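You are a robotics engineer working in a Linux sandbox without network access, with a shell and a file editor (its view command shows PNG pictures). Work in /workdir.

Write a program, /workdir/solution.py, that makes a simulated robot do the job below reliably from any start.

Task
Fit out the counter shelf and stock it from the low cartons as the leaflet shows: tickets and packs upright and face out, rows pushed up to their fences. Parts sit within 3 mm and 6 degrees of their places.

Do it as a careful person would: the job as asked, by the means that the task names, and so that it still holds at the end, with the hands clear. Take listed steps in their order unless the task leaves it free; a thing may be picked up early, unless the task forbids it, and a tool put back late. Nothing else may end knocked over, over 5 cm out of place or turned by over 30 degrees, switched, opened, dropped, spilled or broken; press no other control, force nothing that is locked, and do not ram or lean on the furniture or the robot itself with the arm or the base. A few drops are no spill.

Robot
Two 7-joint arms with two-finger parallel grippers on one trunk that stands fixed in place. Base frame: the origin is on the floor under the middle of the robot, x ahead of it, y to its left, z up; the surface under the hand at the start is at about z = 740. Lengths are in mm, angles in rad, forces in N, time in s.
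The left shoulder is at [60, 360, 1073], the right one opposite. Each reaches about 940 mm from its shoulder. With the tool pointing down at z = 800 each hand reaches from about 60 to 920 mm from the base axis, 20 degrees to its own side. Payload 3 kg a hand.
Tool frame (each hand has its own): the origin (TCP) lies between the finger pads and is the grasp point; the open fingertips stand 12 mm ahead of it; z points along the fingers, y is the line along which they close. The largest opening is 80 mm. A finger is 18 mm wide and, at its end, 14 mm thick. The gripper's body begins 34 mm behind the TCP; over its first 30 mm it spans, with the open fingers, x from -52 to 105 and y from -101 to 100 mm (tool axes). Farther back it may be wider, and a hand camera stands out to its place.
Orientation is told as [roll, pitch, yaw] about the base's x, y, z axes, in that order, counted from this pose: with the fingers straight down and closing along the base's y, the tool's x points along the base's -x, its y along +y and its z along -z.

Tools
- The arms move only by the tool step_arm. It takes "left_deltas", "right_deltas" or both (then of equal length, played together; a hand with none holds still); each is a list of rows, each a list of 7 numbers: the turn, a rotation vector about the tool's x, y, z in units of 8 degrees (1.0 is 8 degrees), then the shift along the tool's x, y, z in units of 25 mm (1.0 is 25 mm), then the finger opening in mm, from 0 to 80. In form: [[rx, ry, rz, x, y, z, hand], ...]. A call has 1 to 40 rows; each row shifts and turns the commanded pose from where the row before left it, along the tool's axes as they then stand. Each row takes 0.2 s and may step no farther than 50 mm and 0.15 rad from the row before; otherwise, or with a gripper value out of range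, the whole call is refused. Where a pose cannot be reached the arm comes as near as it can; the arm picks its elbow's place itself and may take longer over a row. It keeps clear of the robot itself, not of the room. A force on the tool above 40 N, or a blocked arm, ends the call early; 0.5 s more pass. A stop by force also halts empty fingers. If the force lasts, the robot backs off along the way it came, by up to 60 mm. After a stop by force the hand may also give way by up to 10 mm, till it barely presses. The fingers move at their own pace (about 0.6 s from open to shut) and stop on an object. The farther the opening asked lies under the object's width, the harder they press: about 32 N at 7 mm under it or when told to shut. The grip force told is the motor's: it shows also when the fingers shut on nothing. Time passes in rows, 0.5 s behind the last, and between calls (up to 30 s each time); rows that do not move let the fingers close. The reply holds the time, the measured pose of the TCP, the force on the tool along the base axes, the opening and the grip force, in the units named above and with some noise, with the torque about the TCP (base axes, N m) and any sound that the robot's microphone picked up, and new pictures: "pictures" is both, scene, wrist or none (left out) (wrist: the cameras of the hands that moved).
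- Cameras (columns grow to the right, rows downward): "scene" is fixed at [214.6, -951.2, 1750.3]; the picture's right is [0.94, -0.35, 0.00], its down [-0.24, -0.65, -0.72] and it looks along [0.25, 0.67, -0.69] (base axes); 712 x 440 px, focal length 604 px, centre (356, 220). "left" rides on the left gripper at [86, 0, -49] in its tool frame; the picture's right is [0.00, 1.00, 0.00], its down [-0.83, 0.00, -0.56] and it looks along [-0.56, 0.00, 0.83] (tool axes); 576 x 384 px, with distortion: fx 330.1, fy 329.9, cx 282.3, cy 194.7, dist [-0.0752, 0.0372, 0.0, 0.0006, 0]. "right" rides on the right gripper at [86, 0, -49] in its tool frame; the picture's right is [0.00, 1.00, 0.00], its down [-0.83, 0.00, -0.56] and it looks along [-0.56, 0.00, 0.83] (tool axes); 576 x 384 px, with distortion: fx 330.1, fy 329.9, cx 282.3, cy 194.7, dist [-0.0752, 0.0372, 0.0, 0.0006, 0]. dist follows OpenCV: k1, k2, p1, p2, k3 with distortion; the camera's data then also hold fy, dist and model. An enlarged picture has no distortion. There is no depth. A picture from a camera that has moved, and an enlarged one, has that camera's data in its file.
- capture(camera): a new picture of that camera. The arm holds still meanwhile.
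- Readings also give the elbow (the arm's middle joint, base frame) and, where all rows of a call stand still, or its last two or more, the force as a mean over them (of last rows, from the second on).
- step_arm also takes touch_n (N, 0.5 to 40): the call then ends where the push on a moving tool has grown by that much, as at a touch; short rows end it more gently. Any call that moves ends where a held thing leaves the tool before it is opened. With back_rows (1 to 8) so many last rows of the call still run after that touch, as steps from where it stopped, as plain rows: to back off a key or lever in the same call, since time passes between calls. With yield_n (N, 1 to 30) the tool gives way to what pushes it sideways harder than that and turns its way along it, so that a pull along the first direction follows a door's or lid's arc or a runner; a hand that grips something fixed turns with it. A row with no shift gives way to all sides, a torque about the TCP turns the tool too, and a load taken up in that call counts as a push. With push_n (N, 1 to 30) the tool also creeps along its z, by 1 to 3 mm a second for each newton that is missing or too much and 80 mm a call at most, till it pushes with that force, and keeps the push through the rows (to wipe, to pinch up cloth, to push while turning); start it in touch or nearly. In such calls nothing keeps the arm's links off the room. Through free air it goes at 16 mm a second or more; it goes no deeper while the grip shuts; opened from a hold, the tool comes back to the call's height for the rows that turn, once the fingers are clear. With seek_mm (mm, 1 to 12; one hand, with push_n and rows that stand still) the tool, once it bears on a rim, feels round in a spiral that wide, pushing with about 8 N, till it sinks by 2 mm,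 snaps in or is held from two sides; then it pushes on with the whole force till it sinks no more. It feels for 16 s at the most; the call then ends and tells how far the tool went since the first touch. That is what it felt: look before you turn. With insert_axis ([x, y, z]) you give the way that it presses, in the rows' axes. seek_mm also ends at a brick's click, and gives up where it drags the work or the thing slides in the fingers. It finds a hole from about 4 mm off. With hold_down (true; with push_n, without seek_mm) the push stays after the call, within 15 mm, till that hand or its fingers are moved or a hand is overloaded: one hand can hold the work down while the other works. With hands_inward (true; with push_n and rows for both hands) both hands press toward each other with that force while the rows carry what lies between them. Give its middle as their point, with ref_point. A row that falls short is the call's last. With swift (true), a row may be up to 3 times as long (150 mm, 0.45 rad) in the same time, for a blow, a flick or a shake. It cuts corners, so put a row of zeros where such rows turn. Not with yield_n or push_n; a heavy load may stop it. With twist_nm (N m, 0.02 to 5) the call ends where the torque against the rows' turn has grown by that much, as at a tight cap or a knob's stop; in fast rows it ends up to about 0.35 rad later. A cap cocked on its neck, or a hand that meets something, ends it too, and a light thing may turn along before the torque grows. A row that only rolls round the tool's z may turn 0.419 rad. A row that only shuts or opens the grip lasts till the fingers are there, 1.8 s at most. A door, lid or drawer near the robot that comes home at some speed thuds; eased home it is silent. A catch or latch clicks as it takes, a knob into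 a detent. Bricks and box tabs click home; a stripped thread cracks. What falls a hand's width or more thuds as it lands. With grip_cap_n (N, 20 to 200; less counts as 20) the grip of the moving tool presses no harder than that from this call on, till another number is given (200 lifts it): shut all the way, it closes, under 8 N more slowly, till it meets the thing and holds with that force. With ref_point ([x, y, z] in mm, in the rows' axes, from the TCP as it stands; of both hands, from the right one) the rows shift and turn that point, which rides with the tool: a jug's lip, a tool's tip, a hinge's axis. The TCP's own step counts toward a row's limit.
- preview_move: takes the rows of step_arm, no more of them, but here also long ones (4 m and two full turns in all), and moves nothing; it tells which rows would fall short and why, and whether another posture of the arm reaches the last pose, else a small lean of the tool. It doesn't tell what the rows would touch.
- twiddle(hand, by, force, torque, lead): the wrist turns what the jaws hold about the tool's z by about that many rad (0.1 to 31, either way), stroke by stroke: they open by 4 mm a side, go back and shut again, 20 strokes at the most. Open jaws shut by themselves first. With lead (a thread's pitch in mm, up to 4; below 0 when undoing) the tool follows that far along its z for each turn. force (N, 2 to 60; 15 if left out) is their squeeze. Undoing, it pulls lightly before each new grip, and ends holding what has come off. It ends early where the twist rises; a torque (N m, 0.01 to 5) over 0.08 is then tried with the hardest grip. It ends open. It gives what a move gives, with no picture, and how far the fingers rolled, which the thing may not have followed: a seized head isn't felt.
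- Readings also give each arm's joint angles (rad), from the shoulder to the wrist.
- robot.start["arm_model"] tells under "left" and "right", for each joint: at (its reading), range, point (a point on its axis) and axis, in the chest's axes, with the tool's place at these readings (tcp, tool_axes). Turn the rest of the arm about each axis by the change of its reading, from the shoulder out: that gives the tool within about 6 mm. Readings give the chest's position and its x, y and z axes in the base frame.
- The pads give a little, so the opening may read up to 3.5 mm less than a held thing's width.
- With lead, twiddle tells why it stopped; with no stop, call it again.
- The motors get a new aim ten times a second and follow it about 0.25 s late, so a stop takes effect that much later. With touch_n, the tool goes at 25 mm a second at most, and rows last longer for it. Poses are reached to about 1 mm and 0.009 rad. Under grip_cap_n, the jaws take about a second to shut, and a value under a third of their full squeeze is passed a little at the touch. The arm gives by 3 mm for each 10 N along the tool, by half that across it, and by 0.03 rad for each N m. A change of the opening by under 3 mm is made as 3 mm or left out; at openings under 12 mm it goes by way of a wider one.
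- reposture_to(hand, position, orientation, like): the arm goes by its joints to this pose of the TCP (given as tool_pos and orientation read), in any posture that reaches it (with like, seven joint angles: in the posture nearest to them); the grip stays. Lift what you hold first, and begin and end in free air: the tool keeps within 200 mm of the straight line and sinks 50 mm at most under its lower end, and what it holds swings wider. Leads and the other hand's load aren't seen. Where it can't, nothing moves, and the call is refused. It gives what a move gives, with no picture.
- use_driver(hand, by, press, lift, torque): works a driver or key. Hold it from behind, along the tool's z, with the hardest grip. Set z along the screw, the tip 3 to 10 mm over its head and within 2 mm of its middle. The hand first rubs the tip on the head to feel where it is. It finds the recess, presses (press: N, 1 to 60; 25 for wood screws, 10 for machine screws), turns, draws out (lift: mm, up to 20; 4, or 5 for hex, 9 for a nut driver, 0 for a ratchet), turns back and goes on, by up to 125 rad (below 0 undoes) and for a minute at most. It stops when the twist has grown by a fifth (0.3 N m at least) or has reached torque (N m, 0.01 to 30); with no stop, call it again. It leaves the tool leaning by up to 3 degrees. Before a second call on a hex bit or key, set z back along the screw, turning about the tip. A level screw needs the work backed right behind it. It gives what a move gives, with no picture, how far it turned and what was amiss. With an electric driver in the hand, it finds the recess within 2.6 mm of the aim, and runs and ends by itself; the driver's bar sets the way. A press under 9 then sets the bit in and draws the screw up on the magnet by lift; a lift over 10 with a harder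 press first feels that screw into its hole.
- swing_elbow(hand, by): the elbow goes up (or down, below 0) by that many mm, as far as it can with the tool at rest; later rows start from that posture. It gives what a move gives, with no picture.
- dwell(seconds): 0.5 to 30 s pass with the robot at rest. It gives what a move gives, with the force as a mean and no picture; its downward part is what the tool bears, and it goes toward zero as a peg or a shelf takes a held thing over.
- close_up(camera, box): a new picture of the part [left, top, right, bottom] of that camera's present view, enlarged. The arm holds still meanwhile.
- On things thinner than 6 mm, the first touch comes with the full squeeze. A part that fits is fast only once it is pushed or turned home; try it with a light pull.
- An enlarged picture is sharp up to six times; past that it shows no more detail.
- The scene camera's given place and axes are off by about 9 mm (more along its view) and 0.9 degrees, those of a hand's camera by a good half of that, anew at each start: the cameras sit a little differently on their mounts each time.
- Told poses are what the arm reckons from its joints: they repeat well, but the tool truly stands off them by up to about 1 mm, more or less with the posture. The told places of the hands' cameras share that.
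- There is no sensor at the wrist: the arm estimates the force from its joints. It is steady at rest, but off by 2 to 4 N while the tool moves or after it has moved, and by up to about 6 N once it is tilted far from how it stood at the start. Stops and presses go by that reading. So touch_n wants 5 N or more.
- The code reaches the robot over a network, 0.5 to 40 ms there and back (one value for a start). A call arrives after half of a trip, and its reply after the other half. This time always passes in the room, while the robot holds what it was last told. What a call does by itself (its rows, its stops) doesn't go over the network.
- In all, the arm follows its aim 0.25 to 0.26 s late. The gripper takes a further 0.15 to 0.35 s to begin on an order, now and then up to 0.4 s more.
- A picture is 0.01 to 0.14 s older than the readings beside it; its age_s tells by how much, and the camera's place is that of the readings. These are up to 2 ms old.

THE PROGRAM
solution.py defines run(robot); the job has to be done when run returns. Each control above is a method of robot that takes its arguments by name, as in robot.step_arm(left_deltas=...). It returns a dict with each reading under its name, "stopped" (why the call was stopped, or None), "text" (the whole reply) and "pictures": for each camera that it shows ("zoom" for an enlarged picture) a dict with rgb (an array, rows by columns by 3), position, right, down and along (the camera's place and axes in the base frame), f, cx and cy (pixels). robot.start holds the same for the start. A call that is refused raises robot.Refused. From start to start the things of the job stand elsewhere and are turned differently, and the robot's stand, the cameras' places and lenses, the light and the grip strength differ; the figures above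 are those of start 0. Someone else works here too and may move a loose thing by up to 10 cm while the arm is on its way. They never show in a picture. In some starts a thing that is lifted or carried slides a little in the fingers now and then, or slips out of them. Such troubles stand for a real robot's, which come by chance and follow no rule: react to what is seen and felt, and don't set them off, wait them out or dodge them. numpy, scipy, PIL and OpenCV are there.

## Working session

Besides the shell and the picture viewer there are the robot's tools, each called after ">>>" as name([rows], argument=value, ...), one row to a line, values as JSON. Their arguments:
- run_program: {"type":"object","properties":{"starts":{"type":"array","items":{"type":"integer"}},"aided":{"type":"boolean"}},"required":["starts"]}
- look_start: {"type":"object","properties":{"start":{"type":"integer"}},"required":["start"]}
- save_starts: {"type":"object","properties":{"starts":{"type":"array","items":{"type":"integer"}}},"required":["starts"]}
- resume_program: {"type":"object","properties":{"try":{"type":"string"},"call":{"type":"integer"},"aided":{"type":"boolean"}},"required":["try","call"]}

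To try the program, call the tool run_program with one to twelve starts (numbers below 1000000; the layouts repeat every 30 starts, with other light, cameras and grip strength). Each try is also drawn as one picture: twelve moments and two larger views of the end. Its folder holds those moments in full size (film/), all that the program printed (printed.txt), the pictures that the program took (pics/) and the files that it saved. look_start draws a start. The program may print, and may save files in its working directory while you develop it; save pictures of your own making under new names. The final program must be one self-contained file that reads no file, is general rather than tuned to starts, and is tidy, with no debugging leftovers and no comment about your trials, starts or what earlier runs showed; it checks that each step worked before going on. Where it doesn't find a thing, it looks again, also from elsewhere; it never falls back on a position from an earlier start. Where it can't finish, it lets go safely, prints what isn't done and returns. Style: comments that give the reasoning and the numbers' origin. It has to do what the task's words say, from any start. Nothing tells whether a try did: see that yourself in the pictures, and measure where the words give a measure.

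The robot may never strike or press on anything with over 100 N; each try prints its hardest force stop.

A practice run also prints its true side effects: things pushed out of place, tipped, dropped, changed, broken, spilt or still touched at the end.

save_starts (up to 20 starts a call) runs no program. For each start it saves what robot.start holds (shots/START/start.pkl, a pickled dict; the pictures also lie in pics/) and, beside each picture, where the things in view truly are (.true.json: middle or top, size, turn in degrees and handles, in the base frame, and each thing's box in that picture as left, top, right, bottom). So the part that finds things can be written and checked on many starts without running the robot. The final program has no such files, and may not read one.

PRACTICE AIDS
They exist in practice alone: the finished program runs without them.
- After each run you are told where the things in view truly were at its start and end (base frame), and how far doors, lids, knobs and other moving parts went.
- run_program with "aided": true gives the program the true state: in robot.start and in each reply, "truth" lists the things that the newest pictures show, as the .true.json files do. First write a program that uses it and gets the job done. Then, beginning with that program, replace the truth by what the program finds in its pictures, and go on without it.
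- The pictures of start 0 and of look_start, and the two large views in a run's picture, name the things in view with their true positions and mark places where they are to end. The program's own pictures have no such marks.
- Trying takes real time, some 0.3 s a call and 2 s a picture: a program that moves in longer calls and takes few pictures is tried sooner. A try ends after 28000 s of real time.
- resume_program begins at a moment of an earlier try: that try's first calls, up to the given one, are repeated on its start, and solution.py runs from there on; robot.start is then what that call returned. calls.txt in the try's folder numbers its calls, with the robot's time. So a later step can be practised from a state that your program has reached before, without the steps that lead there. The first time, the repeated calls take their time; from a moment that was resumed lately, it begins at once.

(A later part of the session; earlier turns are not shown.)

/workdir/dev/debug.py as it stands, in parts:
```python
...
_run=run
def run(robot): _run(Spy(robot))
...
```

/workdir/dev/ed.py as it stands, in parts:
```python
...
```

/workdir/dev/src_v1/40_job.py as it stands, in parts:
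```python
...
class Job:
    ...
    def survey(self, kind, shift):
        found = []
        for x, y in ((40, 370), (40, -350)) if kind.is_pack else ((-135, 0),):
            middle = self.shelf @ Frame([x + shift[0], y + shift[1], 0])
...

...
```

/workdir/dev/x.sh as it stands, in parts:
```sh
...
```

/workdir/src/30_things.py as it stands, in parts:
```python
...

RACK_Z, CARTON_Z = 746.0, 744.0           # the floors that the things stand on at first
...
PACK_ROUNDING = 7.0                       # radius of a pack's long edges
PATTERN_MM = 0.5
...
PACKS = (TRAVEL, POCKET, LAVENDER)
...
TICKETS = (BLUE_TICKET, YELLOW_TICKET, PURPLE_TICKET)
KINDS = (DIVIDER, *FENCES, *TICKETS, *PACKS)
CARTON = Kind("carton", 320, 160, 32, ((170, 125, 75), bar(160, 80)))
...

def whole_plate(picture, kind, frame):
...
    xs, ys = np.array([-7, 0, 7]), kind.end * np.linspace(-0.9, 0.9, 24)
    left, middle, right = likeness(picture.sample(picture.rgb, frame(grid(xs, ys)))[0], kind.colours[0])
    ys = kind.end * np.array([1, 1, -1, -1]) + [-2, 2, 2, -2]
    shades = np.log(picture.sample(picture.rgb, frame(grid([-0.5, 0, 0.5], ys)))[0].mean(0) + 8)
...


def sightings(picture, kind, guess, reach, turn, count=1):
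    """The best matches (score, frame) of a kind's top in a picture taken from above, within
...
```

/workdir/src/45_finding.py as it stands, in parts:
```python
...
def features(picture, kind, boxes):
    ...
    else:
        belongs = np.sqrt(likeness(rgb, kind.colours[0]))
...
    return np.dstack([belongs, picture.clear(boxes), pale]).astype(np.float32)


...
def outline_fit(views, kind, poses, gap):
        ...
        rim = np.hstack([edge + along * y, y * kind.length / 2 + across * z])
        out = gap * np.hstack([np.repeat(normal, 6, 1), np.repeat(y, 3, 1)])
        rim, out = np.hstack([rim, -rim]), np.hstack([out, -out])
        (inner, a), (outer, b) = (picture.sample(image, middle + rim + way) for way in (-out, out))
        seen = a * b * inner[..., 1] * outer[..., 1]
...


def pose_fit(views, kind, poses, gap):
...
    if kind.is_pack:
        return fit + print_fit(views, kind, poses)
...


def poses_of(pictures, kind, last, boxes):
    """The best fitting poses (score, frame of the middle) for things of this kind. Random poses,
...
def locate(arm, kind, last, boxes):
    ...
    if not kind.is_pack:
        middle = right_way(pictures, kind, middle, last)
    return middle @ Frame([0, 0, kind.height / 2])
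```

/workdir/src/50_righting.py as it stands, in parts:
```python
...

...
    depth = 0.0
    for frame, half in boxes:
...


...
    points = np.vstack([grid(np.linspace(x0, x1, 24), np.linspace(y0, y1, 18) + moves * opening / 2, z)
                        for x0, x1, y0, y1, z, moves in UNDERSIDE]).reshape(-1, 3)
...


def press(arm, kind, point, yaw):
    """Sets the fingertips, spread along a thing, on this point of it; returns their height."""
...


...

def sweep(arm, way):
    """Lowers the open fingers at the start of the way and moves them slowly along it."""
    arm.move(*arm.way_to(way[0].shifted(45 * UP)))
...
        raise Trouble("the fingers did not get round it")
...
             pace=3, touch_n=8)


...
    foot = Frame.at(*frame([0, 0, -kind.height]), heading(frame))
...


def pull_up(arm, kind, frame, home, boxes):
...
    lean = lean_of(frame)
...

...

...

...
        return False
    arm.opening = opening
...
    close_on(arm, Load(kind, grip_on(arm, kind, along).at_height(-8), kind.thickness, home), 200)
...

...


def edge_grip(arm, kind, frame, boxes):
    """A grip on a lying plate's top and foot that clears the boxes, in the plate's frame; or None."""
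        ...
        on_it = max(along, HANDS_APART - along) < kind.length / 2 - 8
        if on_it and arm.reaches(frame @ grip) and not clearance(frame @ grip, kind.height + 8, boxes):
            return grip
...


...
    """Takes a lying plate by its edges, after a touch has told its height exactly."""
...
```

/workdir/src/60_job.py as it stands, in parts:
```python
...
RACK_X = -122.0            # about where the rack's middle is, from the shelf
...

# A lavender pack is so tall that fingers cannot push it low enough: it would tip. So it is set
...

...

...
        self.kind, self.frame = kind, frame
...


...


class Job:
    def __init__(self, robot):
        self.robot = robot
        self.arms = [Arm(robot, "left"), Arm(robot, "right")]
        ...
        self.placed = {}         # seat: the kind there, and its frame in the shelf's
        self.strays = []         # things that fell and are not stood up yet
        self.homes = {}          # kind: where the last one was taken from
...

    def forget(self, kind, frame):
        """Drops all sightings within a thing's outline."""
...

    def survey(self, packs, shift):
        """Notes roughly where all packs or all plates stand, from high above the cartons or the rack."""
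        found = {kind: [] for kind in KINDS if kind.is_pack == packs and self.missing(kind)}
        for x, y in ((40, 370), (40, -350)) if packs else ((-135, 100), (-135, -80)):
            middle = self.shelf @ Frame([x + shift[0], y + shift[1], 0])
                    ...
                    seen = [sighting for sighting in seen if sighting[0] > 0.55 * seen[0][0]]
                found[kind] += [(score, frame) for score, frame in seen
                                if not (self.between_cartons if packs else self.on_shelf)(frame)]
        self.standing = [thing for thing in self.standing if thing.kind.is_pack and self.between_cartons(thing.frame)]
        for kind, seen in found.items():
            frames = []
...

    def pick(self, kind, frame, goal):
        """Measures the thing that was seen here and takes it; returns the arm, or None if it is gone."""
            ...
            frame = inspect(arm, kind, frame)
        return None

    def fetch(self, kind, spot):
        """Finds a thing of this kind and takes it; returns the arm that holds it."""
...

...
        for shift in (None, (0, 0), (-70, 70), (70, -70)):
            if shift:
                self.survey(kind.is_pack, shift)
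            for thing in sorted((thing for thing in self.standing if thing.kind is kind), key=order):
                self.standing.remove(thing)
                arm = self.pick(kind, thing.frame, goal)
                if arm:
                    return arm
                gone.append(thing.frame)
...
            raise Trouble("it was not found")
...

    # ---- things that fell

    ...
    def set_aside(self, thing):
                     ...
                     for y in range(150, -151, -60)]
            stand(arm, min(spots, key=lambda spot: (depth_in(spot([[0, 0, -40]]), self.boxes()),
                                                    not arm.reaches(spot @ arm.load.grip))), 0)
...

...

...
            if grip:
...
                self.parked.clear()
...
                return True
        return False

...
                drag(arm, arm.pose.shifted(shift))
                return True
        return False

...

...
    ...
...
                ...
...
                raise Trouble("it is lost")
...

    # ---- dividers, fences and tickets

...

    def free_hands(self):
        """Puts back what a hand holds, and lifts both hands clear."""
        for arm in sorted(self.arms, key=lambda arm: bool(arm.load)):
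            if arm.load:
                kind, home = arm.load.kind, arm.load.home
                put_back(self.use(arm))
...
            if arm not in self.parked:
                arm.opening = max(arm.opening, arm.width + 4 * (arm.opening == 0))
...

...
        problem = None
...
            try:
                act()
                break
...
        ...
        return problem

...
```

View /workdir/view/a.jpg

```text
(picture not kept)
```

```bash
cd /workdir && cp -r src /tmp/src_bak2 && python3 - <<'E'
exec(open('dev/ed.py').read())
# ---- things
cut(T,"def whole_plate(","def sightings(",'''def whole_plate(picture, kind, frame):
    """Whether the colour runs all along a plate's top, which tells it from a shorter plate, and
    stops at both sides, which tells it from the edge of a lying one. A short fence must also show
    both its ends, or it is part of a long one."""
    xs, ys = np.array([-7, 0, 7]), kind.end * np.linspace(-0.9, 0.9, 24)
    left, middle, right = likeness(picture.sample(picture.rgb, frame(grid(xs, ys)))[0], kind.colours[0])
    ys = kind.end * np.array([1, 1, -1, -1]) + [-2, 2, 2, -2]
    shades = np.log(picture.sample(picture.rgb, frame(grid([-0.5, 0, 0.5], ys)))[0].mean(0) + 8)
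    return (np.sort(middle)[2] > 0.11 * np.median(middle)
            and max(np.median(left), np.median(right)) < 0.75 * np.median(middle)
            and (kind is not SHORT_FENCE or np.linalg.norm(shades[::2] - shades[1::2], axis=1).min() > 0.13))


''')
sub(T,"RACK_Z, CARTON_Z = 746.0, 744.0           # the floors that the things stand on at first\n","RACK_Z, CARTON_Z = 746.0, 744.0           # the floors that the things stand on at first\nRAILS_Z, SLOT_PITCH = 756.0, 31.0         # the rack's four slots: tickets, fences, two of dividers\n")
sub(T,"TICKETS = (BLUE","FENCES = (LONG_FENCE, SHORT_FENCE)\nTICKETS = (BLUE")
sub(T,"KINDS = (DIVIDER, LONG_FENCE, SHORT_FENCE,","KINDS = (DIVIDER, *FENCES,")
# ---- finding
sub(F,"""        belongs = np.sqrt(likeness(rgb, kind.colours[0]))
""","""        belongs = np.sqrt(likeness(rgb, kind.colours[0]))
    if kind in FENCES:       # as grey as the bench, but for a tinge of blue
        belongs *= np.interp(cv2.blur(blue / red, (3, 3)), [1.04, 1.1], [0.45, 1.15])
""")
cut(F,"def pose_fit(","def poses_of(",'''def pose_fit(views, kind, poses, gap):
    """Nothing sinks into the bench, and a plate does not float above the rack or the deck."""
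    lowest = poses[:, 2] - overhang(kind, *poses[:, 4:].T)
    fit = outline_fit(views, kind, poses, gap) - 0.02 * np.maximum(BENCH_Z - 1 - lowest, 0) - 0.2 * abs(poses[:, 4])
    if kind.is_pack:
        return fit + print_fit(views, kind, poses)
    floor = np.where(views[0][0].arm.shelf.inverse()(poses[:, :3])[:, 0] > HOLDER_X - 6, DECK_Z, RAILS_Z)
    return 2 * fit - 0.04 * np.maximum(lowest - floor, 0)


''')
sub(F,"        # A plate's colour bleeds over its outline, which makes it look about 4 mm nearer.\n        middle = right_way(pictures, kind, middle, last).shifted(-4 * UP)\n","        middle = right_way(pictures, kind, middle, last)\n")
# ---- righting
sub(R,"STRADDLE = 22.0            # an opening that takes in a leaning plate's top\n","")
cut(R,"def sweep(","def edge_grip(",'''def sweep(arm, way):
    """Lowers the open fingers at the start of the way and moves them slowly along it."""
    arm.move(*arm.way_to(way[0].shifted(45 * UP)))
    arm.feel(way[0].shifted(9 * UP), touch_n=7) or arm.feel(way[0], pace=2, touch_n=5)
    short = max(0, arm.pose.origin[2] - way[0].origin[2])
    if short > 9:
        raise Trouble("the fingers did not get round it")
    arm.feel(*(pose.shifted(share * short * UP) for pose, share in zip(way, np.linspace(1.3, 0, len(way)))),
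             pace=3, touch_n=8)


def straddling(arm, kind, frame, angle, along, back, depth):
    """The hand across the top of a plate that has swung on its foot to this lean; so far back
    from the top toward the foot, and with the tips so far under the top."""
    foot = Frame.at(*frame([0, 0, -kind.height]), heading(frame))
    x, z = kind.height * np.sin(angle) - np.sign(lean_of(frame)) * back, kind.height * np.cos(angle)
    return foot @ grip_on(arm, kind, along).at_height(z - depth + TIP).shifted([x, 0, 0])


def pull_up(arm, kind, frame, home, boxes):
    """Takes a leaning plate, if there is room: one finger catches its top edge and swings it up
    about its foot, going deeper as it does, and then both close on it."""
    lean = lean_of(frame)
    opening = 22 if abs(lean) < 0.9 else 30      # the other finger has to clear the sloping face
    back = opening / 2 - 1

    def way(along):
        angles = np.linspace(lean, np.sign(lean) * back / kind.height, 9)
        return [straddling(arm, kind, frame, lean, along, back - 6, 9),
                *(straddling(arm, kind, frame, angle, along, back, 9 + 16 * share ** 2)
                  for angle, share in zip(angles, np.linspace(0, 1, 9)))]

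    def rises(along):
        return [clearance(pose, opening, boxes) for pose in way(along)]

    along = min(np.linspace(-1, 1, 21) * (kind.length / 2 - 8), key=lambda along: max(rises(along)) + abs(along) / 20)
    if max(rises(along)[:2]) > 7 or max(rises(along)) > 14:
        return False
    arm.opening = opening
    sweep(arm, [pose.shifted(rise * UP) for pose, rise in zip(way(along), rises(along))])
    close_on(arm, Load(kind, grip_on(arm, kind, along).at_height(-8), kind.thickness, home), 200)
    return True


def shove(arm, kind, frame, boxes):
    """Pushes a leaning plate 30 mm along, so that its end comes free of the one it leans on."""
    for end in (1, -1):
        way = [straddling(arm, kind, frame, lean_of(frame), end * (kind.length / 2 + past), -3, 22)
               for past in (16, -21, -17)]
        if arm.reaches(way[0]) and not clearance(way[0], 22, boxes):
            arm.opening = 22
            sweep(arm, way)
            return True
    return False


''')
cut(R,"def covered(","def press(",'''def depth_in(points, boxes):
    """How far the points have to rise to be above all these upright boxes."""
    depth = 0.0
    for frame, half in boxes:
        local = frame.inverse()(points)
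        depth = np.max((half[2] - local[:, 2]) * np.all(abs(local[:, :2]) < half[:2], 1), initial=depth)
    return depth


def clearance(pose, opening, boxes):
    """How far the gripper has to rise from this pose to clear the boxes."""
    points = np.vstack([grid(np.linspace(x0, x1, 24), np.linspace(y0, y1, 18) + moves * opening / 2, z)
                        for x0, x1, y0, y1, z, moves in UNDERSIDE]).reshape(-1, 3)
    return depth_in(pose(np.vstack([points, points * [1, -1, 1]])), boxes)


''')
sub(R,"not collides(frame @ grip, kind.height + 8, boxes)","not clearance(frame @ grip, kind.height + 8, boxes)")
# ---- job
sub(J,"(covered(spot([[0, 0, -40]]), self.boxes()),","(depth_in(spot([[0, 0, -40]]), self.boxes()),")
sub(J,"else ((-135, 0),):","else ((-135, 100), (-135, -80)):")
sub(J,"""                found[kind] += [(score, frame) for score, frame in seen
                                if not (self.between_cartons if packs else self.on_shelf)(frame)]
""","""                found[kind] += [(score, frame) for score, frame in seen
                                if not (self.between_cartons if packs else self.on_shelf)(frame)]
""")
cut(J,"        for kind, seen in found.items():","    def pick(",'''        for kind, seen in found.items():
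            frames = []
            for _, frame in sorted(seen, key=lambda sighting: -sighting[0]):
                if not any(overlaps(kind, other, frame) for other in frames):
                    frames.append(frame)
            count = self.missing(kind) - sum(stray.kind is kind for stray in self.strays)
            self.standing += [Thing(kind, frame, rank < count) for rank, frame in enumerate(frames)]
        surveyed(self)

''')
cut(J,"    def forget(","    def survey(",'''    def forget(self, kind, frame):
        """Drops all sightings within a thing's outline."""
        self.standing = [thing for thing in self.standing if not overlaps(kind, frame, thing.frame)]

''')
sub(J,'''

class Job:''','''

class Stray:
    """A thing that fell: where it last was, and how the moves to stand it up have gone."""

    def __init__(self, kind, frame):
        self.kind, self.frame = kind, frame
        self.moves = self.failures = 0


def overlaps(kind, frame, other):
    """Whether the other frame lies so near a thing that it cannot be that of a second one."""
    return np.all(abs(frame.inverse()(other.origin)[:2]) < (kind.thickness / 2 + 12, kind.length / 2))


class Job:''')
sub(J,"# things that fell: their kind, and where they last were","# things that fell and are not stood up yet")
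cut(J,"    def right_plate(","    # ---- dividers, fences",'''    def obstacles(self, kind):
        """The boxes that fingers must keep out of near the rack, and the rack and shelf themselves."""
        home = self.homes[kind]
        slot = 0 if kind in TICKETS else 1 if kind in FENCES else 2.5
        rack = Frame.at(*home.origin[:2], RACK_Z, wrap(home.yaw, np.pi)) @ Frame([(1.5 - slot) * SLOT_PITCH, 0, 0])
        return [*self.boxes(), (rack, (57, 500, 7.5)), (self.shelf @ Frame([61, 0, -20]), (95, SHELF_HALF, 14))]

    def pass_back(self, arm, kind, frame):
        """Takes a lying plate by its edges, if there is room, and passes it to the other hand."""
        for way in both_faces(kind, frame):
            grip = edge_grip(arm, kind, way, self.obstacles(kind))
            if grip:
                take_flat(arm, kind, way, grip)
                self.parked.clear()
                hand_over(arm, self.arms[arm is self.arms[0]], self.homes[kind])
                return True
        return False

    def drag_free(self, arm, kind, frame):
        """Drags a lying plate to the nearest place on the rack where there is room to take it."""
        middle, boxes = frame([0, 0, -kind.height / 2]), self.obstacles(kind)
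        level = (Frame.at(*middle[:2], RAILS_Z + kind.thickness / 2, heading(frame), np.sign(lean_of(frame)) * np.pi / 2)
                 @ Frame([0, 0, kind.height / 2]))
        outline = level([[0, y, z] for y in np.linspace(-0.5, 0.5, 20) * kind.length for z in (-4, 4 - kind.height)])
        for shift in sorted(grid(range(-100, 61, 10), range(-60, 61, 30)).reshape(-1, 3), key=np.linalg.norm)[1:]:
            x, y, _ = self.shelf.inverse()(middle + shift)
            if (middle[2] > RACK_Z and abs(x - RACK_X) < 40 and abs(y) < SHELF_HALF
                    and not depth_in(np.vstack([outline + share * shift for share in np.linspace(0, 1, 20)]), self.boxes())
                    and any(edge_grip(arm, kind, way.shifted(shift - 4 * unit(shift)), boxes)
                            for way in both_faces(kind, level))):
                press(arm, kind, middle, heading(frame))
                drag(arm, arm.pose.shifted(shift))
                return True
        return False

    def right_plate(self, kind, frame, failures):
        """One move toward standing a plate in the rack again. After a failure another is tried first."""
        arm, steepness = self.active, abs(wrap(lean_of(frame), np.pi))

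        def swing(*thing):
            return steepness < 1.45 and pull_up(*thing, self.homes[kind], self.obstacles(kind))

        if steepness < 0.9:
            moves = [swing, lambda *thing: shove(*thing, self.boxes())]
        elif steepness < 1.15:
            moves = [swing, self.drag_free]
        else:
            moves = [self.pass_back, self.drag_free, swing]
        if not any(move(arm, kind, frame) for move in np.roll(moves, -failures)):
            raise Trouble("there is no room to take it")
        for arm in self.arms:
            if arm.load:
                put_back(self.use(arm))
                return self.homes[kind]
        return frame

    def stands_again(self, kind, frame):
        """Whether a thing stands upright about here; if so it is noted for taking."""
        arm = self.use(self.worker(frame))
        frame = inspect(arm, kind, Frame.at(*frame.origin, heading(frame)), (10, 25))
        if not frame:
            return False
        if kind.is_pack:
            floors = np.array([CARTON_Z, RAILS_Z, DECK_Z] if self.between_cartons(frame) else [CARTON_Z])
            frame = frame.at_height(min(floors + kind.height, key=lambda z: abs(z - 2 - frame.origin[2])))
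        else:
            frame = frame.shifted(gauge(arm, kind, frame)[1] * UP)
        self.forget(kind, frame)
        self.standing.insert(0, Thing(kind, frame, True))
        return True

    def recover(self, stray):
        """Stands a stray thing up, so that it can be taken as before."""
        kind = stray.kind
        while stray.moves < MOVES:
            stray.moves += 1
            if not kind.is_pack and overlaps(kind, self.homes[kind], stray.frame):
                if self.stands_again(kind, self.homes[kind]):
                    return self.strays.remove(stray)
            frame = self.search(kind, stray.frame)
            if not frame:
                stray.moves += MOVES // 2
                raise Trouble("it is lost")
            stray.frame = frame @ Frame([0, 0, -kind.height / 2])
            if abs(lean_of(frame)) < 0.17 and self.stands_again(kind, frame):
                return self.strays.remove(stray)
            if kind.is_pack:
                self.right_pack(kind, frame, stray.moves)
            else:
                stray.frame = self.right_plate(kind, frame, stray.failures) @ Frame([0, 0, -kind.height / 2])

''')
sub(J,'''        raise Trouble("it is lost")

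    def set_aside''','''        return None

    def set_aside''')
sub(J,"ATTEMPTS = 5\n","ATTEMPTS, MOVES = 5, 10    # at most: tries of one step, and moves to stand one thing up\n")
cut(J,"    def free_hands(","    def run(",'''    def free_hands(self):
        """Puts back what a hand holds, and lifts both hands clear."""
        for arm in sorted(self.arms, key=lambda arm: bool(arm.load)):
            if arm.load:
                kind, home = arm.load.kind, arm.load.home
                put_back(self.use(arm))
                raise Astray("it was put back", kind, home)
            if arm not in self.parked:
                arm.opening = max(arm.opening, arm.width + 4 * (arm.opening == 0))
                arm.feel(arm.within_reach(arm.pose.at_height(max(arm.pose.origin[2], CLEAR_Z))), pace=12)

    def attempt(self, action, stray=None):
        """Runs the action; returns what went wrong, or None. After trouble the hands are freed,
        and a thing that went astray is noted, unless it is the stray one that was being seen to."""
        problem = None
        for act in (action, *[self.free_hands] * 3):
            try:
                act()
                break
            except Astray as astray:
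                log('ASTRAY', astray); print(self.robot.n, astray.kind.name, astray)
                problem = problem or astray
                if not stray or stray.kind is not astray.kind:
                    stray = Stray(astray.kind, astray.frame)
                    self.strays.append(stray)
                stray.frame = astray.frame
                self.placed = {key: (kind, seat) for key, (kind, seat) in self.placed.items()
                               if np.linalg.norm(self.shelf(seat.origin) - astray.frame.origin) > 8}
            except (Trouble, self.robot.Refused) as trouble:
                log('TROUBLE', trouble); print(self.robot.n, trouble)
                problem = problem or trouble
        return problem

    def do(self, kind, x, y):
        """One step of the leaflet, tried again after trouble; returns what went wrong, or None.
        A stray thing that cannot be stood up now gets another try when its neighbours are gone."""
        for _ in range(ATTEMPTS):
            log('=====', kind.name, x, y)
            for stray in [stray for stray in self.strays if stray.kind is kind]:
                stray.failures += bool(self.attempt(lambda: self.recover(stray), stray))
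            problem = self.attempt(lambda: (self.stock if kind.is_pack else self.fit)(kind, x, y))
            if not problem:
                break
        return problem

''')
cut(J,"        for shift in (None, (0, 0), (-70, 70), (70, -70)):","    # ---- things that fell",'''        if self.missing(kind) <= sum(stray.kind is kind for stray in self.strays):
            raise Trouble("it has fallen and could not be stood up")
        for shift in (None, (0, 0), (-70, 70), (70, -70)):
            if shift:
                self.survey(kind.is_pack, shift)
            for thing in sorted((thing for thing in self.standing if thing.kind is kind), key=order):
                self.standing.remove(thing)
                arm = self.pick(kind, thing.frame, goal)
                if arm:
                    return arm
                gone.append(thing.frame)
        if not gone:
            raise Trouble("it was not found")
        self.homes[kind] = gone[0]
        raise Astray("it no longer stands where it was", kind, gone[0])

''')
sub(R,"def take_flat(arm, kind, frame, grip, home):","def take_flat(arm, kind, frame, grip):")
sub(R,"def edge_grip(",'''def both_faces(kind, frame):
    """The frames that a plate may be taken in; only a ticket has a face that matters."""
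    return [frame] if kind in TICKETS else [frame, frame @ HALF_TURN]


def edge_grip(''')
E
cat >> dev/debug.py <<'E'
def surveyed(job):
    T={tuple(t['centre']):t for tr in job.robot.truths[-2:] for t in tr}
    for k,f,s in job.standing:
        nm=_NAMES.get(k.name,k.name.split()[0]); c=f([0,0,-k.height/2])
        e=min((c-t['centre'] for t in T.values() if t['name'].startswith(nm)),key=np.linalg.norm,default=None)
        log('SURVEY',k.name,s,c,e)
E
cat > dev/exp15.py <<'E'
def run(robot):
    job=Job(Spy(robot))
    for arm in job.arms:
        calibrate(job.use(arm)); job.shelf=arm.shelf
    todo=[]
    DROP['test']=lambda arm: bool(todo) and todo.pop()
    DROP['tilt']=(.03,.15)
    for kind,x,y in STEPS[:10]:
        todo[:]=[kind is not DIVIDER or _rng.random()<.4]
        p=job.do(kind,x,y)
        if p: print('FAILED',p)
ATTEMPTS=3; MOVES=6
E
dev/x.sh dev/exp15.py; python3 dev/ev8.py 045_start71:397 045_start66:47 045_start66:64 045_start66:93 045_start69:47 045_start69:63 045_start71:47 045_start71:136 045_start71:214 045_start71:80
```

```text
045 71/loc0397 long fen 0.45/0.21 [477 289 768] [  0   2 -27] err [0 2 3] y-1 t30
045 66/loc0047 divider 0.36/0.00 [372 162 767] [ -6   5 -99] err [ 6 -2  5] y-1 t70
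045 66/loc0064 divider 0.37/0.00 [372 164 767] [ 3 -2 74] err [6 0 5] y-1 t70
045 66/loc0093 divider 0.54/0.00 [371 -37 779] [ -1  -1 -41] err [-4  1  3] y-1 t35
045 69/loc0047 divider 0.82/0.24 [520 157 766] [ 0  1 74] err [2 1 3] y0 t77
045 69/loc0063 divider 0.67/0.17 [528 201 767] [ 0  0 56] err [1 0 5] y0 t58
045 71/loc0047 divider 0.59/0.17 [500 240 778] [ -3   0 -40] err [0 1 3] y-3 t41
045 71/loc0136 divider 0.87/0.00 [568 235 766] [-6  2 77] err [0 0 2] y-6 t80
045 71/loc0214 divider 0.49/0.00 [524  39 781] [-2 -2 39] err [2 2 5] y-3 t35
045 71/loc0080 divider 0.62/0.21 [517 239 775] [-3  0  1] err [0 2 1] y-3 t0
```

```bash
cd /workdir && python3 - <<'E'
exec(open('dev/ed.py').read())
sub(F,"""        out = gap * np.hstack([np.repeat(normal, 6, 1), np.repeat(y, 3, 1)])
        rim, out = np.hstack([rim, -rim]), np.hstack([out, -out])
""","""        out = np.hstack([np.repeat(normal, 6, 1), np.repeat(y, 3, 1)])
        rim += 0.7 * out * (not kind.is_pack)        # its colour bleeds this far over a plate's edge
        rim, out = np.hstack([rim, -rim]), gap * np.hstack([out, -out])
""")
E
python3 dev/ev8.py 045_start71:397 045_start66:93 045_start69:47 045_start69:63 045_start71:47 045_start71:136 045_start71:214 045_start71:80 044_start66:139; dev/x.sh dev/exp15.py
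```

```text
045 71/loc0397 long fen 0.42/0.20 [477 289 767] [  0   2 -23] err [0 2 2] y-1 t30
045 66/loc0093 divider 0.60/0.00 [371 -38 779] [ -2   0 -39] err [-4  0  3] y-1 t35
045 69/loc0047 divider 0.77/0.00 [519 157 764] [ 0  1 72] err [1 1 1] y0 t77
045 69/loc0063 divider 0.61/0.00 [528 202 765] [ 0  0 55] err [1 1 3] y0 t58
045 71/loc0047 divider 0.61/0.17 [500 240 777] [ -3  -1 -38] err [0 1 2] y-3 t41
045 71/loc0136 divider 0.82/0.00 [569 236 764] [-6  1 80] err [1 1 0] y-6 t80
045 71/loc0214 divider 0.59/0.00 [525  39 780] [-3 -1 39] err [3 2 4] y-3 t35
045 71/loc0080 divider 0.57/0.19 [517 239 774] [-3  0  0] err [0 2 0] y-3 t0
044 66/loc0139 divider 0.71/0.00 [376 -38 778] [-1  0 40] err [ 1 -1  2] y-1 t35
```

>>> run_program(starts=[66,69,71,75], aided=true)

```text
start 66: the program ran to its end; ended at 1614 s after 782 calls; force stops 0; side effects: none; picture: runs/046_start66/film.png
truly, at the start (base frame, mm): lane divider middle [363.0, 164.0, 774.0], turned -91.0 degrees; lane divider middle [359.0, -36.0, 774.0], turned -91.0 degrees; lane divider middle [394.0, 163.0, 774.0], turned -91.0 degrees; lane divider middle [390.0, -37.0, 774.0], turned -91.0 degrees; long front fence middle [333.0, 213.0, 767.0], turned -91.0 degrees; blue price ticket middle [296.0, -60.0, 771.0], turned -91.0 degrees; short front fence middle [330.0, 65.0, 767.0], turned -91.0 degrees; yellow price ticket middle [301.0, 190.0, 771.0], turned -91.0 degrees; long front fence middle [327.0, -84.0, 767.0], turned -91.0 degrees; purple price ticket middle [299.0, 65.0, 771.0], turned -91.0 degrees; lavender wipes pack middle [423.0, 395.0, 787.0], turned -88.0 degrees; pocket wipes pack middle [486.0, 396.0, 777.0], turned -91.0 degrees; travel wipes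 pack middle [549.0, 397.0, 776.0], turned -88.0 degrees; lavender wipes pack middle [612.0, 398.0, 787.0], turned 90.0 degrees; pocket wipes pack middle [674.0, 399.0, 777.0], turned -87.0 degrees; travel wipes pack middle [323.0, -278.0, 776.0], turned -93.0 degrees
truly, at the end (base frame, mm): lane divider middle [543.0, -6.0, 784.0], turned -180.0 degrees; lane divider middle [542.0, 106.0, 784.0], turned 0.0 degrees; lane divider middle [543.0, -154.0, 784.0], turned -180.0 degrees; long front fence middle [378.0, 182.0, 757.0], turned -85.0 degrees; blue price ticket middle [440.0, 180.0, 781.0], turned -90.0 degrees; short front fence middle [338.0, 22.0, 757.0], turned -90.0 degrees; yellow price ticket middle [350.0, 161.0, 760.0], turned -98.0 degrees; long front fence middle [465.0, 180.0, 777.0], turned -90.0 degrees; purple price ticket middle [440.0, -80.0, 782.0], turned -90.0 degrees; travel wipes pack middle [323.0, -278.0, 776.0], turned -93.0 degrees; lavender wipes pack middle [386.0, -283.0, 787.0], turned -96.0 degrees; pocket wipes pack middle [449.0, -288.0, 777.0], turned 87.0 degrees; travel wipes pack middle [512.0, -292.0, 776.0], turned -95.0 degrees; lavender wipes pack middle [574.0, -297.0, 787.0], turned -92.0 degrees; slotted board middle [349.0, 65.0, 748.0], turned -92.0 degrees; pink face wipes pack middle [380.0, 630.0, 798.0], turned -88.0 degrees
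42 divider drop
  L57 0.70/0.19 [345 164 775] [179   0  39] err [-1  0  0] y-1 t41
141 divider drop
  L158 0.78/0.00 [357 -36 757] [ -2   0 -92] err [-1 -1 -1] y-1 t90
  L173 0.82/0.00 [357 -65 757] [178   0 -90] err [-2 -1 -1] y-1 t90
  L188 0.80/0.00 [ 357 -125  758] [179   0  91] err [-1 -1  0] y-1 t90
244 long fence drop
  L259 0.61/0.00 [355 212 757] [   7    2 -101] err [-2 -1  0] y8 t90
  L276 0.55/0.00 [346 213 755] [  9   0 -97] err [-1  0 -2] y8 t90
  L291 0.58/0.00 [354 213 756] [ 8  0 78] err [ 0  0 -1] y8 t90
  L306 0.55/0.00 [358 213 757] [ 8  1 80] err [-1  0  0] y8 t90
  L321 0.55/0.00 [350 212 755] [  9   0 -97] err [-1  0 -2] y8 t90
  L336 0.55/0.00 [358 211 756] [ 8  2 80] err [-1 -1 -1] y8 t90
369 short fence drop
  L388 0.66/0.00 [320  64 755] [180   0  88] err [ 0  0 -2] y-1 t90
388 there is no room to take it
389 it has fallen and could not be stood up
  L404 0.54/0.00 [319  64 756] [179   0 -84] err [-1  0 -1] y-1 t90
  L425 0.60/0.00 [322  45 757] [ 0  0 80] err [0 0 0] y-1 t90
  L446 0.65/0.00 [323  20 756] [  -1    0 -100] err [ 0  1 -1] y-1 t90
  L469 0.50/0.00 [331  20 755] [-1  0 88] err [ 0  0 -2] y-1 t90
  L492 0.77/0.00 [322  20 754] [180   0 -92] err [ 0  0 -3] y-1 t90
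497 it has fallen and could not be stood up
FAILED it has fallen and could not be stood up
498 it has fallen and could not be stood up
499 it has fallen and could not be stood up
500 it has fallen and could not be stood up
FAILED it has fallen and could not be stood up
512 blue ticket drop
  L525 0.89/0.00 [322 -63 759] [  0   2 -92] err [-1 -1  0] y0 t90
591 yellow ticket drop
  L604 0.48/0.00 [304 191 759] [179   0  98] err [-1  0  0] y-1 t94
  L629 0.52/0.00 [332 161 759] [ -3   0 -95] err [-2  0  0] y-2 t94
638 yellow ticket it slipped out of the fingers
640 it has fallen and could not be stood up
  L654 0.41/0.00 [336 162 761] [ 0  0 82] err [0 0 2] y0 t94
  L669 0.46/0.00 [326 162 758] [179   0 -80] err [-1 -1 -1] y-1 t98
  L684 0.39/0.00 [335 162 759] [-3  0 79] err [-2  0  0] y-2 t98
  L699 0.44/0.00 [327 162 759] [  -1    0 -101] err [-1  0  0] y-1 t98
704 it has fallen and could not be stood up
FAILED it has fallen and could not be stood up
716 purple ticket drop
  L729 0.70/0.00 [322  75 761] [ 25  -2 -95] err [-1  1  1] y24 t90

start 69: the program ran to its end; ended at 1309 s after 704 calls; force stops 0; side effects: none; picture: runs/046_start69/film.png
truly, at the start (base frame, mm): lane divider middle [463.0, 157.0, 774.0], turned -90.0 degrees; lane divider middle [462.0, -43.0, 774.0], turned -90.0 degrees; lane divider middle [494.0, 156.0, 774.0], turned -90.0 degrees; lane divider middle [493.0, -44.0, 774.0], turned -90.0 degrees; long front fence middle [432.0, 206.0, 767.0], turned -90.0 degrees; blue price ticket middle [400.0, -68.0, 771.0], turned -90.0 degrees; short front fence middle [432.0, 57.0, 767.0], turned -90.0 degrees; yellow price ticket middle [401.0, 182.0, 771.0], turned -90.0 degrees; long front fence middle [431.0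, -92.0, 767.0], turned -90.0 degrees; purple price ticket middle [401.0, 57.0, 771.0], turned -90.0 degrees; lavender wipes pack middle [442.0, 386.0, 787.0], turned -87.0 degrees; pocket wipes pack middle [505.0, 388.0, 777.0], turned -90.0 degrees; travel wipes pack middle [568.0, 390.0, 776.0], turned -87.0 degrees; lavender wipes pack middle [631.0, 392.0, 787.0], turned 91.0 degrees; pocket wipes pack middle [694.0, 394.0, 777.0], turned -86.0 degrees; travel wipes pack middle [468.0, -303.0, 776.0], turned -82.0 degrees
truly, at the end (base frame, mm): lane divider middle [641.0, 254.0, 784.0], turned 0.0 degrees; lane divider middle [642.0, -6.0, 784.0], turned -180.0 degrees; lane divider middle [643.0, 106.0, 784.0], turned 0.0 degrees; lane divider middle [642.0, -153.0, 784.0], turned 180.0 degrees; long front fence middle [424.0, 201.0, 757.0], turned -92.0 degrees; blue price ticket middle [498.0, 54.0, 771.0], turned -90.0 degrees; short front fence middle [441.0, 28.0, 757.0], turned -89.0 degrees; yellow price ticket middle [471.0, 179.0, 757.0], turned -91.0 degrees; long front fence middle [564.0, 181.0, 778.0], turned -90.0 degrees; purple price ticket middle [539.0, -79.0, 782.0], turned -90.0 degrees; lavender wipes pack middle [442.0, 386.0, 787.0], turned -87.0 degrees; pocket wipes pack middle [505.0, 388.0, 777.0], turned -90.0 degrees; travel wipes pack middle [568.0, 390.0, 776.0], turned -87.0 degrees; lavender wipes pack middle [632.0, 393.0, 787.0], turned 90.0 degrees; pocket wipes pack middle [694.0, 394.0, 777.0], turned -86.0 degrees; travel wipes pack middle [468.0, -303.0, 776.0], turned -82.0 degrees
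41 divider it slipped out of the fingers
133 long fence drop
  L148 0.78/0.00 [454 205 755] [180  -1  78] err [ 3  0 -2] y0 t90
  L163 0.60/0.00 [449 206 758] [ -1   0 103] err [2 1 1] y0 t90
  L178 0.70/0.00 [439 205 755] [179   0 -73] err [ 1  1 -2] y0 t90
  L199 0.71/0.00 [429 206 757] [-1  0 83] err [1 2 0] y0 t90
  L220 0.66/0.00 [437 206 756] [  1   0 -99] err [ 1  1 -1] y0 t90
  L241 0.71/0.00 [430 206 757] [179   0 -92] err [2 2 0] y0 t90
247 the fingers did not get round it
274 short fence drop
  L291 0.89/0.00 [430  59 754] [179  -1 105] err [ 1  1 -3] y-1 t90
  L314 0.83/0.00 [431  33 755] [   0    1 -106] err [ 1  1 -2] y-1 t90
  L333 0.76/0.00 [441  32 755] [179   0  91] err [ 2  0 -2] y-1 t90
  L354 0.89/0.00 [432  32 754] [ 0  1 73] err [ 0  0 -3] y-1 t90
  L373 0.76/0.00 [443  32 755] [180   0 -98] err [ 2  1 -2] y0 t90
  L394 0.83/0.00 [433  32 754] [-180   -1  -71] err [ 0  1 -3] y0 t90
399 it has fallen and could not be stood up
400 it has fallen and could not be stood up
FAILED it has fallen and could not be stood up
401 it has fallen and could not be stood up
402 it has fallen and could not be stood up
403 it has fallen and could not be stood up
FAILED it has fallen and could not be stood up
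413 blue ticket drop
  L426 0.84/0.47 [477 -69 758] [ -1   0 -89] err [ 2 -1  1] y0 t90
469 blue ticket it slipped out of the fingers
  L480 0.57/0.24 [526  79 761] [-180    1  -45] err [1 1 3] y0 t48
512 blue ticket it slipped out of the fingers
FAILED it slipped out of the fingers
522 yellow ticket drop
  L533 0.30/0.28 [501 178 774] [ -1   0 -19] err [20 -1 17] y-2 t90
538 yellow ticket the fingers did not close on it
539 it has fallen and could not be stood up
  L550 0.37/0.28 [483 180 762] [179   0  79] err [2 1 5] y-2 t90
  L565 0.36/0.27 [456 180 774] [178   0 -11] err [-17   1  17] y-2 t90
627 yellow ticket it does not stand in its slot
628 it has fallen and could not be stood up
FAILED it has fallen and could not be stood up
640 purple ticket drop
  L653 0.76/0.00 [430  76 761] [-176    2   95] err [1 1 1] y4 t90

start 71: the program ran to its end; ended at 1235 s after 672 calls; force stops 0; side effects: none; picture: runs/046_start71/film.png
truly, at the start (base frame, mm): lane divider middle [517.0, 237.0, 774.0], turned -93.0 degrees; lane divider middle [507.0, 38.0, 774.0], turned -93.0 degrees; lane divider middle [548.0, 236.0, 774.0], turned -93.0 degrees; lane divider middle [538.0, 36.0, 774.0], turned -93.0 degrees; long front fence middle [489.0, 288.0, 767.0], turned -93.0 degrees; blue price ticket middle [443.0, 16.0, 771.0], turned -93.0 degrees; short front fence middle [481.0, 139.0, 767.0], turned -93.0 degrees; yellow price ticket middle [456.0, 265.0, 771.0], turned -93.0 degrees; long front fence middle [473.0, -10.0, 767.0], turned -93.0 degrees; purple price ticket middle [450.0, 141.0, 771.0], turned -93.0 degrees; lavender wipes pack middle [593.0, 481.0, 787.0], turned -76.0 degrees; pocket wipes pack middle [654.0, 494.0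, 777.0], turned -79.0 degrees; travel wipes pack middle [716.0, 508.0, 776.0], turned -76.0 degrees; lavender wipes pack middle [777.0, 522.0, 787.0], turned 102.0 degrees; pocket wipes pack middle [839.0, 535.0, 777.0], turned -75.0 degrees; travel wipes pack middle [533.0, -187.0, 776.0], turned -92.0 degrees
truly, at the end (base frame, mm): lane divider middle [692.0, 354.0, 784.0], turned 0.0 degrees; lane divider middle [691.0, -54.0, 784.0], turned 180.0 degrees; lane divider middle [691.0, 206.0, 784.0], turned 0.0 degrees; lane divider middle [692.0, 94.0, 784.0], turned -180.0 degrees; long front fence middle [429.0, 292.0, 767.0], turned -91.0 degrees; blue price ticket middle [446.0, 14.0, 757.0], turned -93.0 degrees; short front fence middle [614.0, 151.0, 778.0], turned -90.0 degrees; yellow price ticket middle [421.0, 263.0, 771.0], turned -91.0 degrees; long front fence middle [615.0, 280.0, 777.0], turned -90.0 degrees; purple price ticket middle [474.0, 140.0, 757.0], turned -100.0 degrees; lavender wipes pack middle [593.0, 481.0, 787.0], turned -76.0 degrees; pocket wipes pack middle [654.0, 494.0, 777.0], turned -79.0 degrees; travel wipes pack middle [716.0, 508.0, 776.0], turned -76.0 degrees; lavender wipes pack middle [777.0, 522.0, 787.0], turned 102.0 degrees; pocket wipes pack middle [839.0, 535.0, 777.0], turned -75.0 degrees; travel wipes pack middle [533.0, -187.0, 776.0], turned -92.0 degrees
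74 divider drop
  L89 0.47/0.00 [555  37 755] [ -1   0 116] err [1 2 1] y-1 t113
  L104 0.78/0.00 [538 -23 758] [ 0  1 89] err [0 0 0] y0 t90
162 divider drop
  L177 0.65/0.18 [488  29 776] [ -3   0 -38] err [-1  1  1] y-3 t41
225 long fence drop
242 long fence the fingers did not get round it
249 long fence it does not stand in its slot
278 short fence drop
  L293 0.28/0.17 [452 140 770] [178   0  36] err [-5  2  5] y-2 t31
  L307 0.28/0.16 [456 111 766] [ -3   0 -26] err [0 1 1] y-2 t31
394 long fence the fingers did not get round it
405 long fence the fingers did not get round it
416 long fence the fingers did not get round it
FAILED the fingers did not get round it
428 blue ticket drop
448 blue ticket the fingers did not close on it
449 it has fallen and could not be stood up
  L460 0.78/0.49 [508  15 758] [ 0  1 90] err [0 1 1] y0 t90
  L475 0.78/0.50 [500  15 759] [-179    0  -92] err [0 1 2] y-1 t90
  L490 0.76/0.50 [492  14 758] [178  -1 -91] err [1 1 1] y-1 t90
  L505 0.84/0.46 [485  14 758] [179   0 -91] err [1 2 1] y-1 t90
  L520 0.76/0.51 [477  13 758] [ 1  1 92] err [0 1 1] y-1 t90
525 it has fallen and could not be stood up
FAILED it has fallen and could not be stood up
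535 yellow ticket the fingers did not close on it
549 yellow ticket the fingers did not close on it
563 yellow ticket the fingers did not close on it
FAILED the fingers did not close on it
575 purple ticket drop
  L586 1.07/0.00 [476 144 758] [178   0  92] err [0 1 1] y-2 t90
594 purple ticket the fingers did not close on it
595 it has fallen and could not be stood up
  L606 0.92/0.00 [500 141 758] [-11   0 -88] err [0 2 1] y-11 t90
  L621 1.03/0.00 [492 141 758] [169   0  91] err [0 1 1] y-11 t90
  L636 1.04/0.00 [484 141 758] [-11   0  89] err [0 1 1] y-11 t90
  L651 1.07/0.00 [475 141 758] [170   0 -88] err [0 1 1] y-10 t90
  L666 1.06/0.00 [465 141 758] [-11   0  89] err [0 1 1] y-10 t90
671 it has fallen and could not be stood up
FAILED it has fallen and could not be stood up

start 75: the program ran to its end; ended at 1374 s after 626 calls; force stops 0; side effects: none; picture: runs/046_start75/film.png
truly, at the start (base frame, mm): lane divider middle [363.0, 200.0, 774.0], turned -90.0 degrees; lane divider middle [363.0, 0.0, 774.0], turned -90.0 degrees; lane divider middle [394.0, 200.0, 774.0], turned -90.0 degrees; lane divider middle [394.0, 0.0, 774.0], turned -90.0 degrees; long front fence middle [332.0, 249.0, 767.0], turned -90.0 degrees; blue price ticket middle [301.0, -25.0, 771.0], turned -90.0 degrees; short front fence middle [332.0, 100.0, 767.0], turned -90.0 degrees; yellow price ticket middle [301.0, 225.0, 771.0], turned -90.0 degrees; long front fence middle [332.0, -49.0, 767.0], turned -90.0 degrees; purple price ticket middle [301.0, 100.0, 771.0], turned -90.0 degrees; lavender wipes pack middle [432.0, 421.0, 787.0], turned -84.0 degrees; pocket wipes pack middle [495.0, 426.0, 777.0], turned -87.0 degrees; travel wipes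 pack middle [558.0, 431.0, 776.0], turned -84.0 degrees; lavender wipes pack middle [620.0, 436.0, 787.0], turned 94.0 degrees; pocket wipes pack middle [683.0, 441.0, 777.0], turned -83.0 degrees; travel wipes pack middle [325.0, -247.0, 776.0], turned -88.0 degrees
truly, at the end (base frame, mm): lane divider middle [542.0, 304.0, 784.0], turned 0.0 degrees; lane divider middle [543.0, 44.0, 784.0], turned 0.0 degrees; lane divider middle [542.0, 156.0, 784.0], turned 0.0 degrees; lane divider middle [543.0, -104.0, 784.0], turned -180.0 degrees; long front fence middle [330.0, 247.0, 757.0], turned -94.0 degrees; blue price ticket middle [349.0, -23.0, 757.0], turned -91.0 degrees; short front fence middle [465.0, 100.0, 778.0], turned -90.0 degrees; yellow price ticket middle [372.0, 218.0, 759.0], turned -115.0 degrees; long front fence middle [465.0, 229.0, 777.0], turned -90.0 degrees; purple price ticket middle [440.0, -30.0, 781.0], turned -90.0 degrees; lavender wipes pack middle [432.0, 421.0, 787.0], turned -84.0 degrees; pocket wipes pack middle [495.0, 426.0, 777.0], turned -87.0 degrees; travel wipes pack middle [558.0, 431.0, 776.0], turned -84.0 degrees; lavender wipes pack middle [620.0, 436.0, 787.0], turned 94.0 degrees; pocket wipes pack middle [683.0, 441.0, 777.0], turned -83.0 degrees; travel wipes pack middle [325.0, -247.0, 776.0], turned -88.0 degrees
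122 long fence drop
  L137 0.91/0.00 [338 243 755] [-5  2 88] err [-1 -1 -2] y-5 t90
143 the right arm does not reach [342. 287. 778.]
144 the right arm does not reach [342. 280. 900.]
145 the right arm does not reach [342. 280. 900.]
146 the right arm does not reach [342. 280. 900.]
174 short fence drop
  L193 1.02/0.00 [395 100 757] [180   0 -90] err [ 1 -2  0] y0 t90
  L208 0.87/0.00 [386 101 756] [ -1   1 -91] err [ 1 -2 -1] y0 t90
  L270 0.93/0.00 [339 244 755] [-6  0 79] err [ 0  0 -2] y-5 t90
  L285 0.88/0.00 [331 244 754] [175   0 -87] err [ 1 -1 -3] y-5 t90
  L300 0.84/0.00 [339 246 754] [175   0  93] err [ 0  0 -3] y-5 t90
  L315 0.93/0.00 [330 246 754] [174   1 -82] err [ 0  0 -3] y-5 t90
  L330 0.88/0.00 [338 246 755] [ -5   2 -92] err [ 0 -1 -2] y-4 t90
335 it has fallen and could not be stood up
336 it has fallen and could not be stood up
337 it has fallen and could not be stood up
FAILED it has fallen and could not be stood up
349 blue ticket drop
  L362 0.86/0.51 [368 -28 758] [-179    0  -88] err [0 0 1] y0 t90
370 blue ticket the fingers did not close on it
371 it has fallen and could not be stood up
  L382 0.85/0.51 [390 -24 758] [179   0 -87] err [ 0 -1  1] y-1 t90
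  L397 0.90/0.52 [381 -25 758] [179   0  90] err [ 0 -1  1] y-1 t90
  L412 0.83/0.53 [373 -25 758] [  0   0 -93] err [0 0 1] y-1 t90
  L427 0.85/0.54 [365 -24 759] [ 0  0 86] err [-1  0  2] y-1 t90
  L442 0.85/0.50 [358 -23 758] [-2  0 88] err [0 0 1] y-1 t90
447 it has fallen and could not be stood up
FAILED it has fallen and could not be stood up
457 yellow ticket drop
  L470 0.32/0.30 [394 207 774] [-25   0  10] err [ 24 -12  15] y-24 t93
475 yellow ticket the fingers did not close on it
476 it has fallen and could not be stood up
  L487 0.33/0.32 [353 226 764] [-25   0  13] err [-17   7   5] y-24 t93
  L501 0.33/0.31 [359 223 775] [-27   0  21] err [-11   4  16] y-24 t93
  L515 0.33/0.32 [394 207 772] [-25   0  12] err [ 24 -12  13] y-24 t93
  L529 0.33/0.32 [393 208 774] [156   0 -11] err [ 23 -11  15] y-24 t93
  L543 0.33/0.32 [396 206 772] [-25   0  20] err [ 26 -13  13] y-24 t93
547 it has fallen and could not be stood up
FAILED it has fallen and could not be stood up
559 purple ticket drop
  L572 1.05/0.00 [329  99 758] [ 1  0 88] err [ 0 -1  1] y0 t90
```

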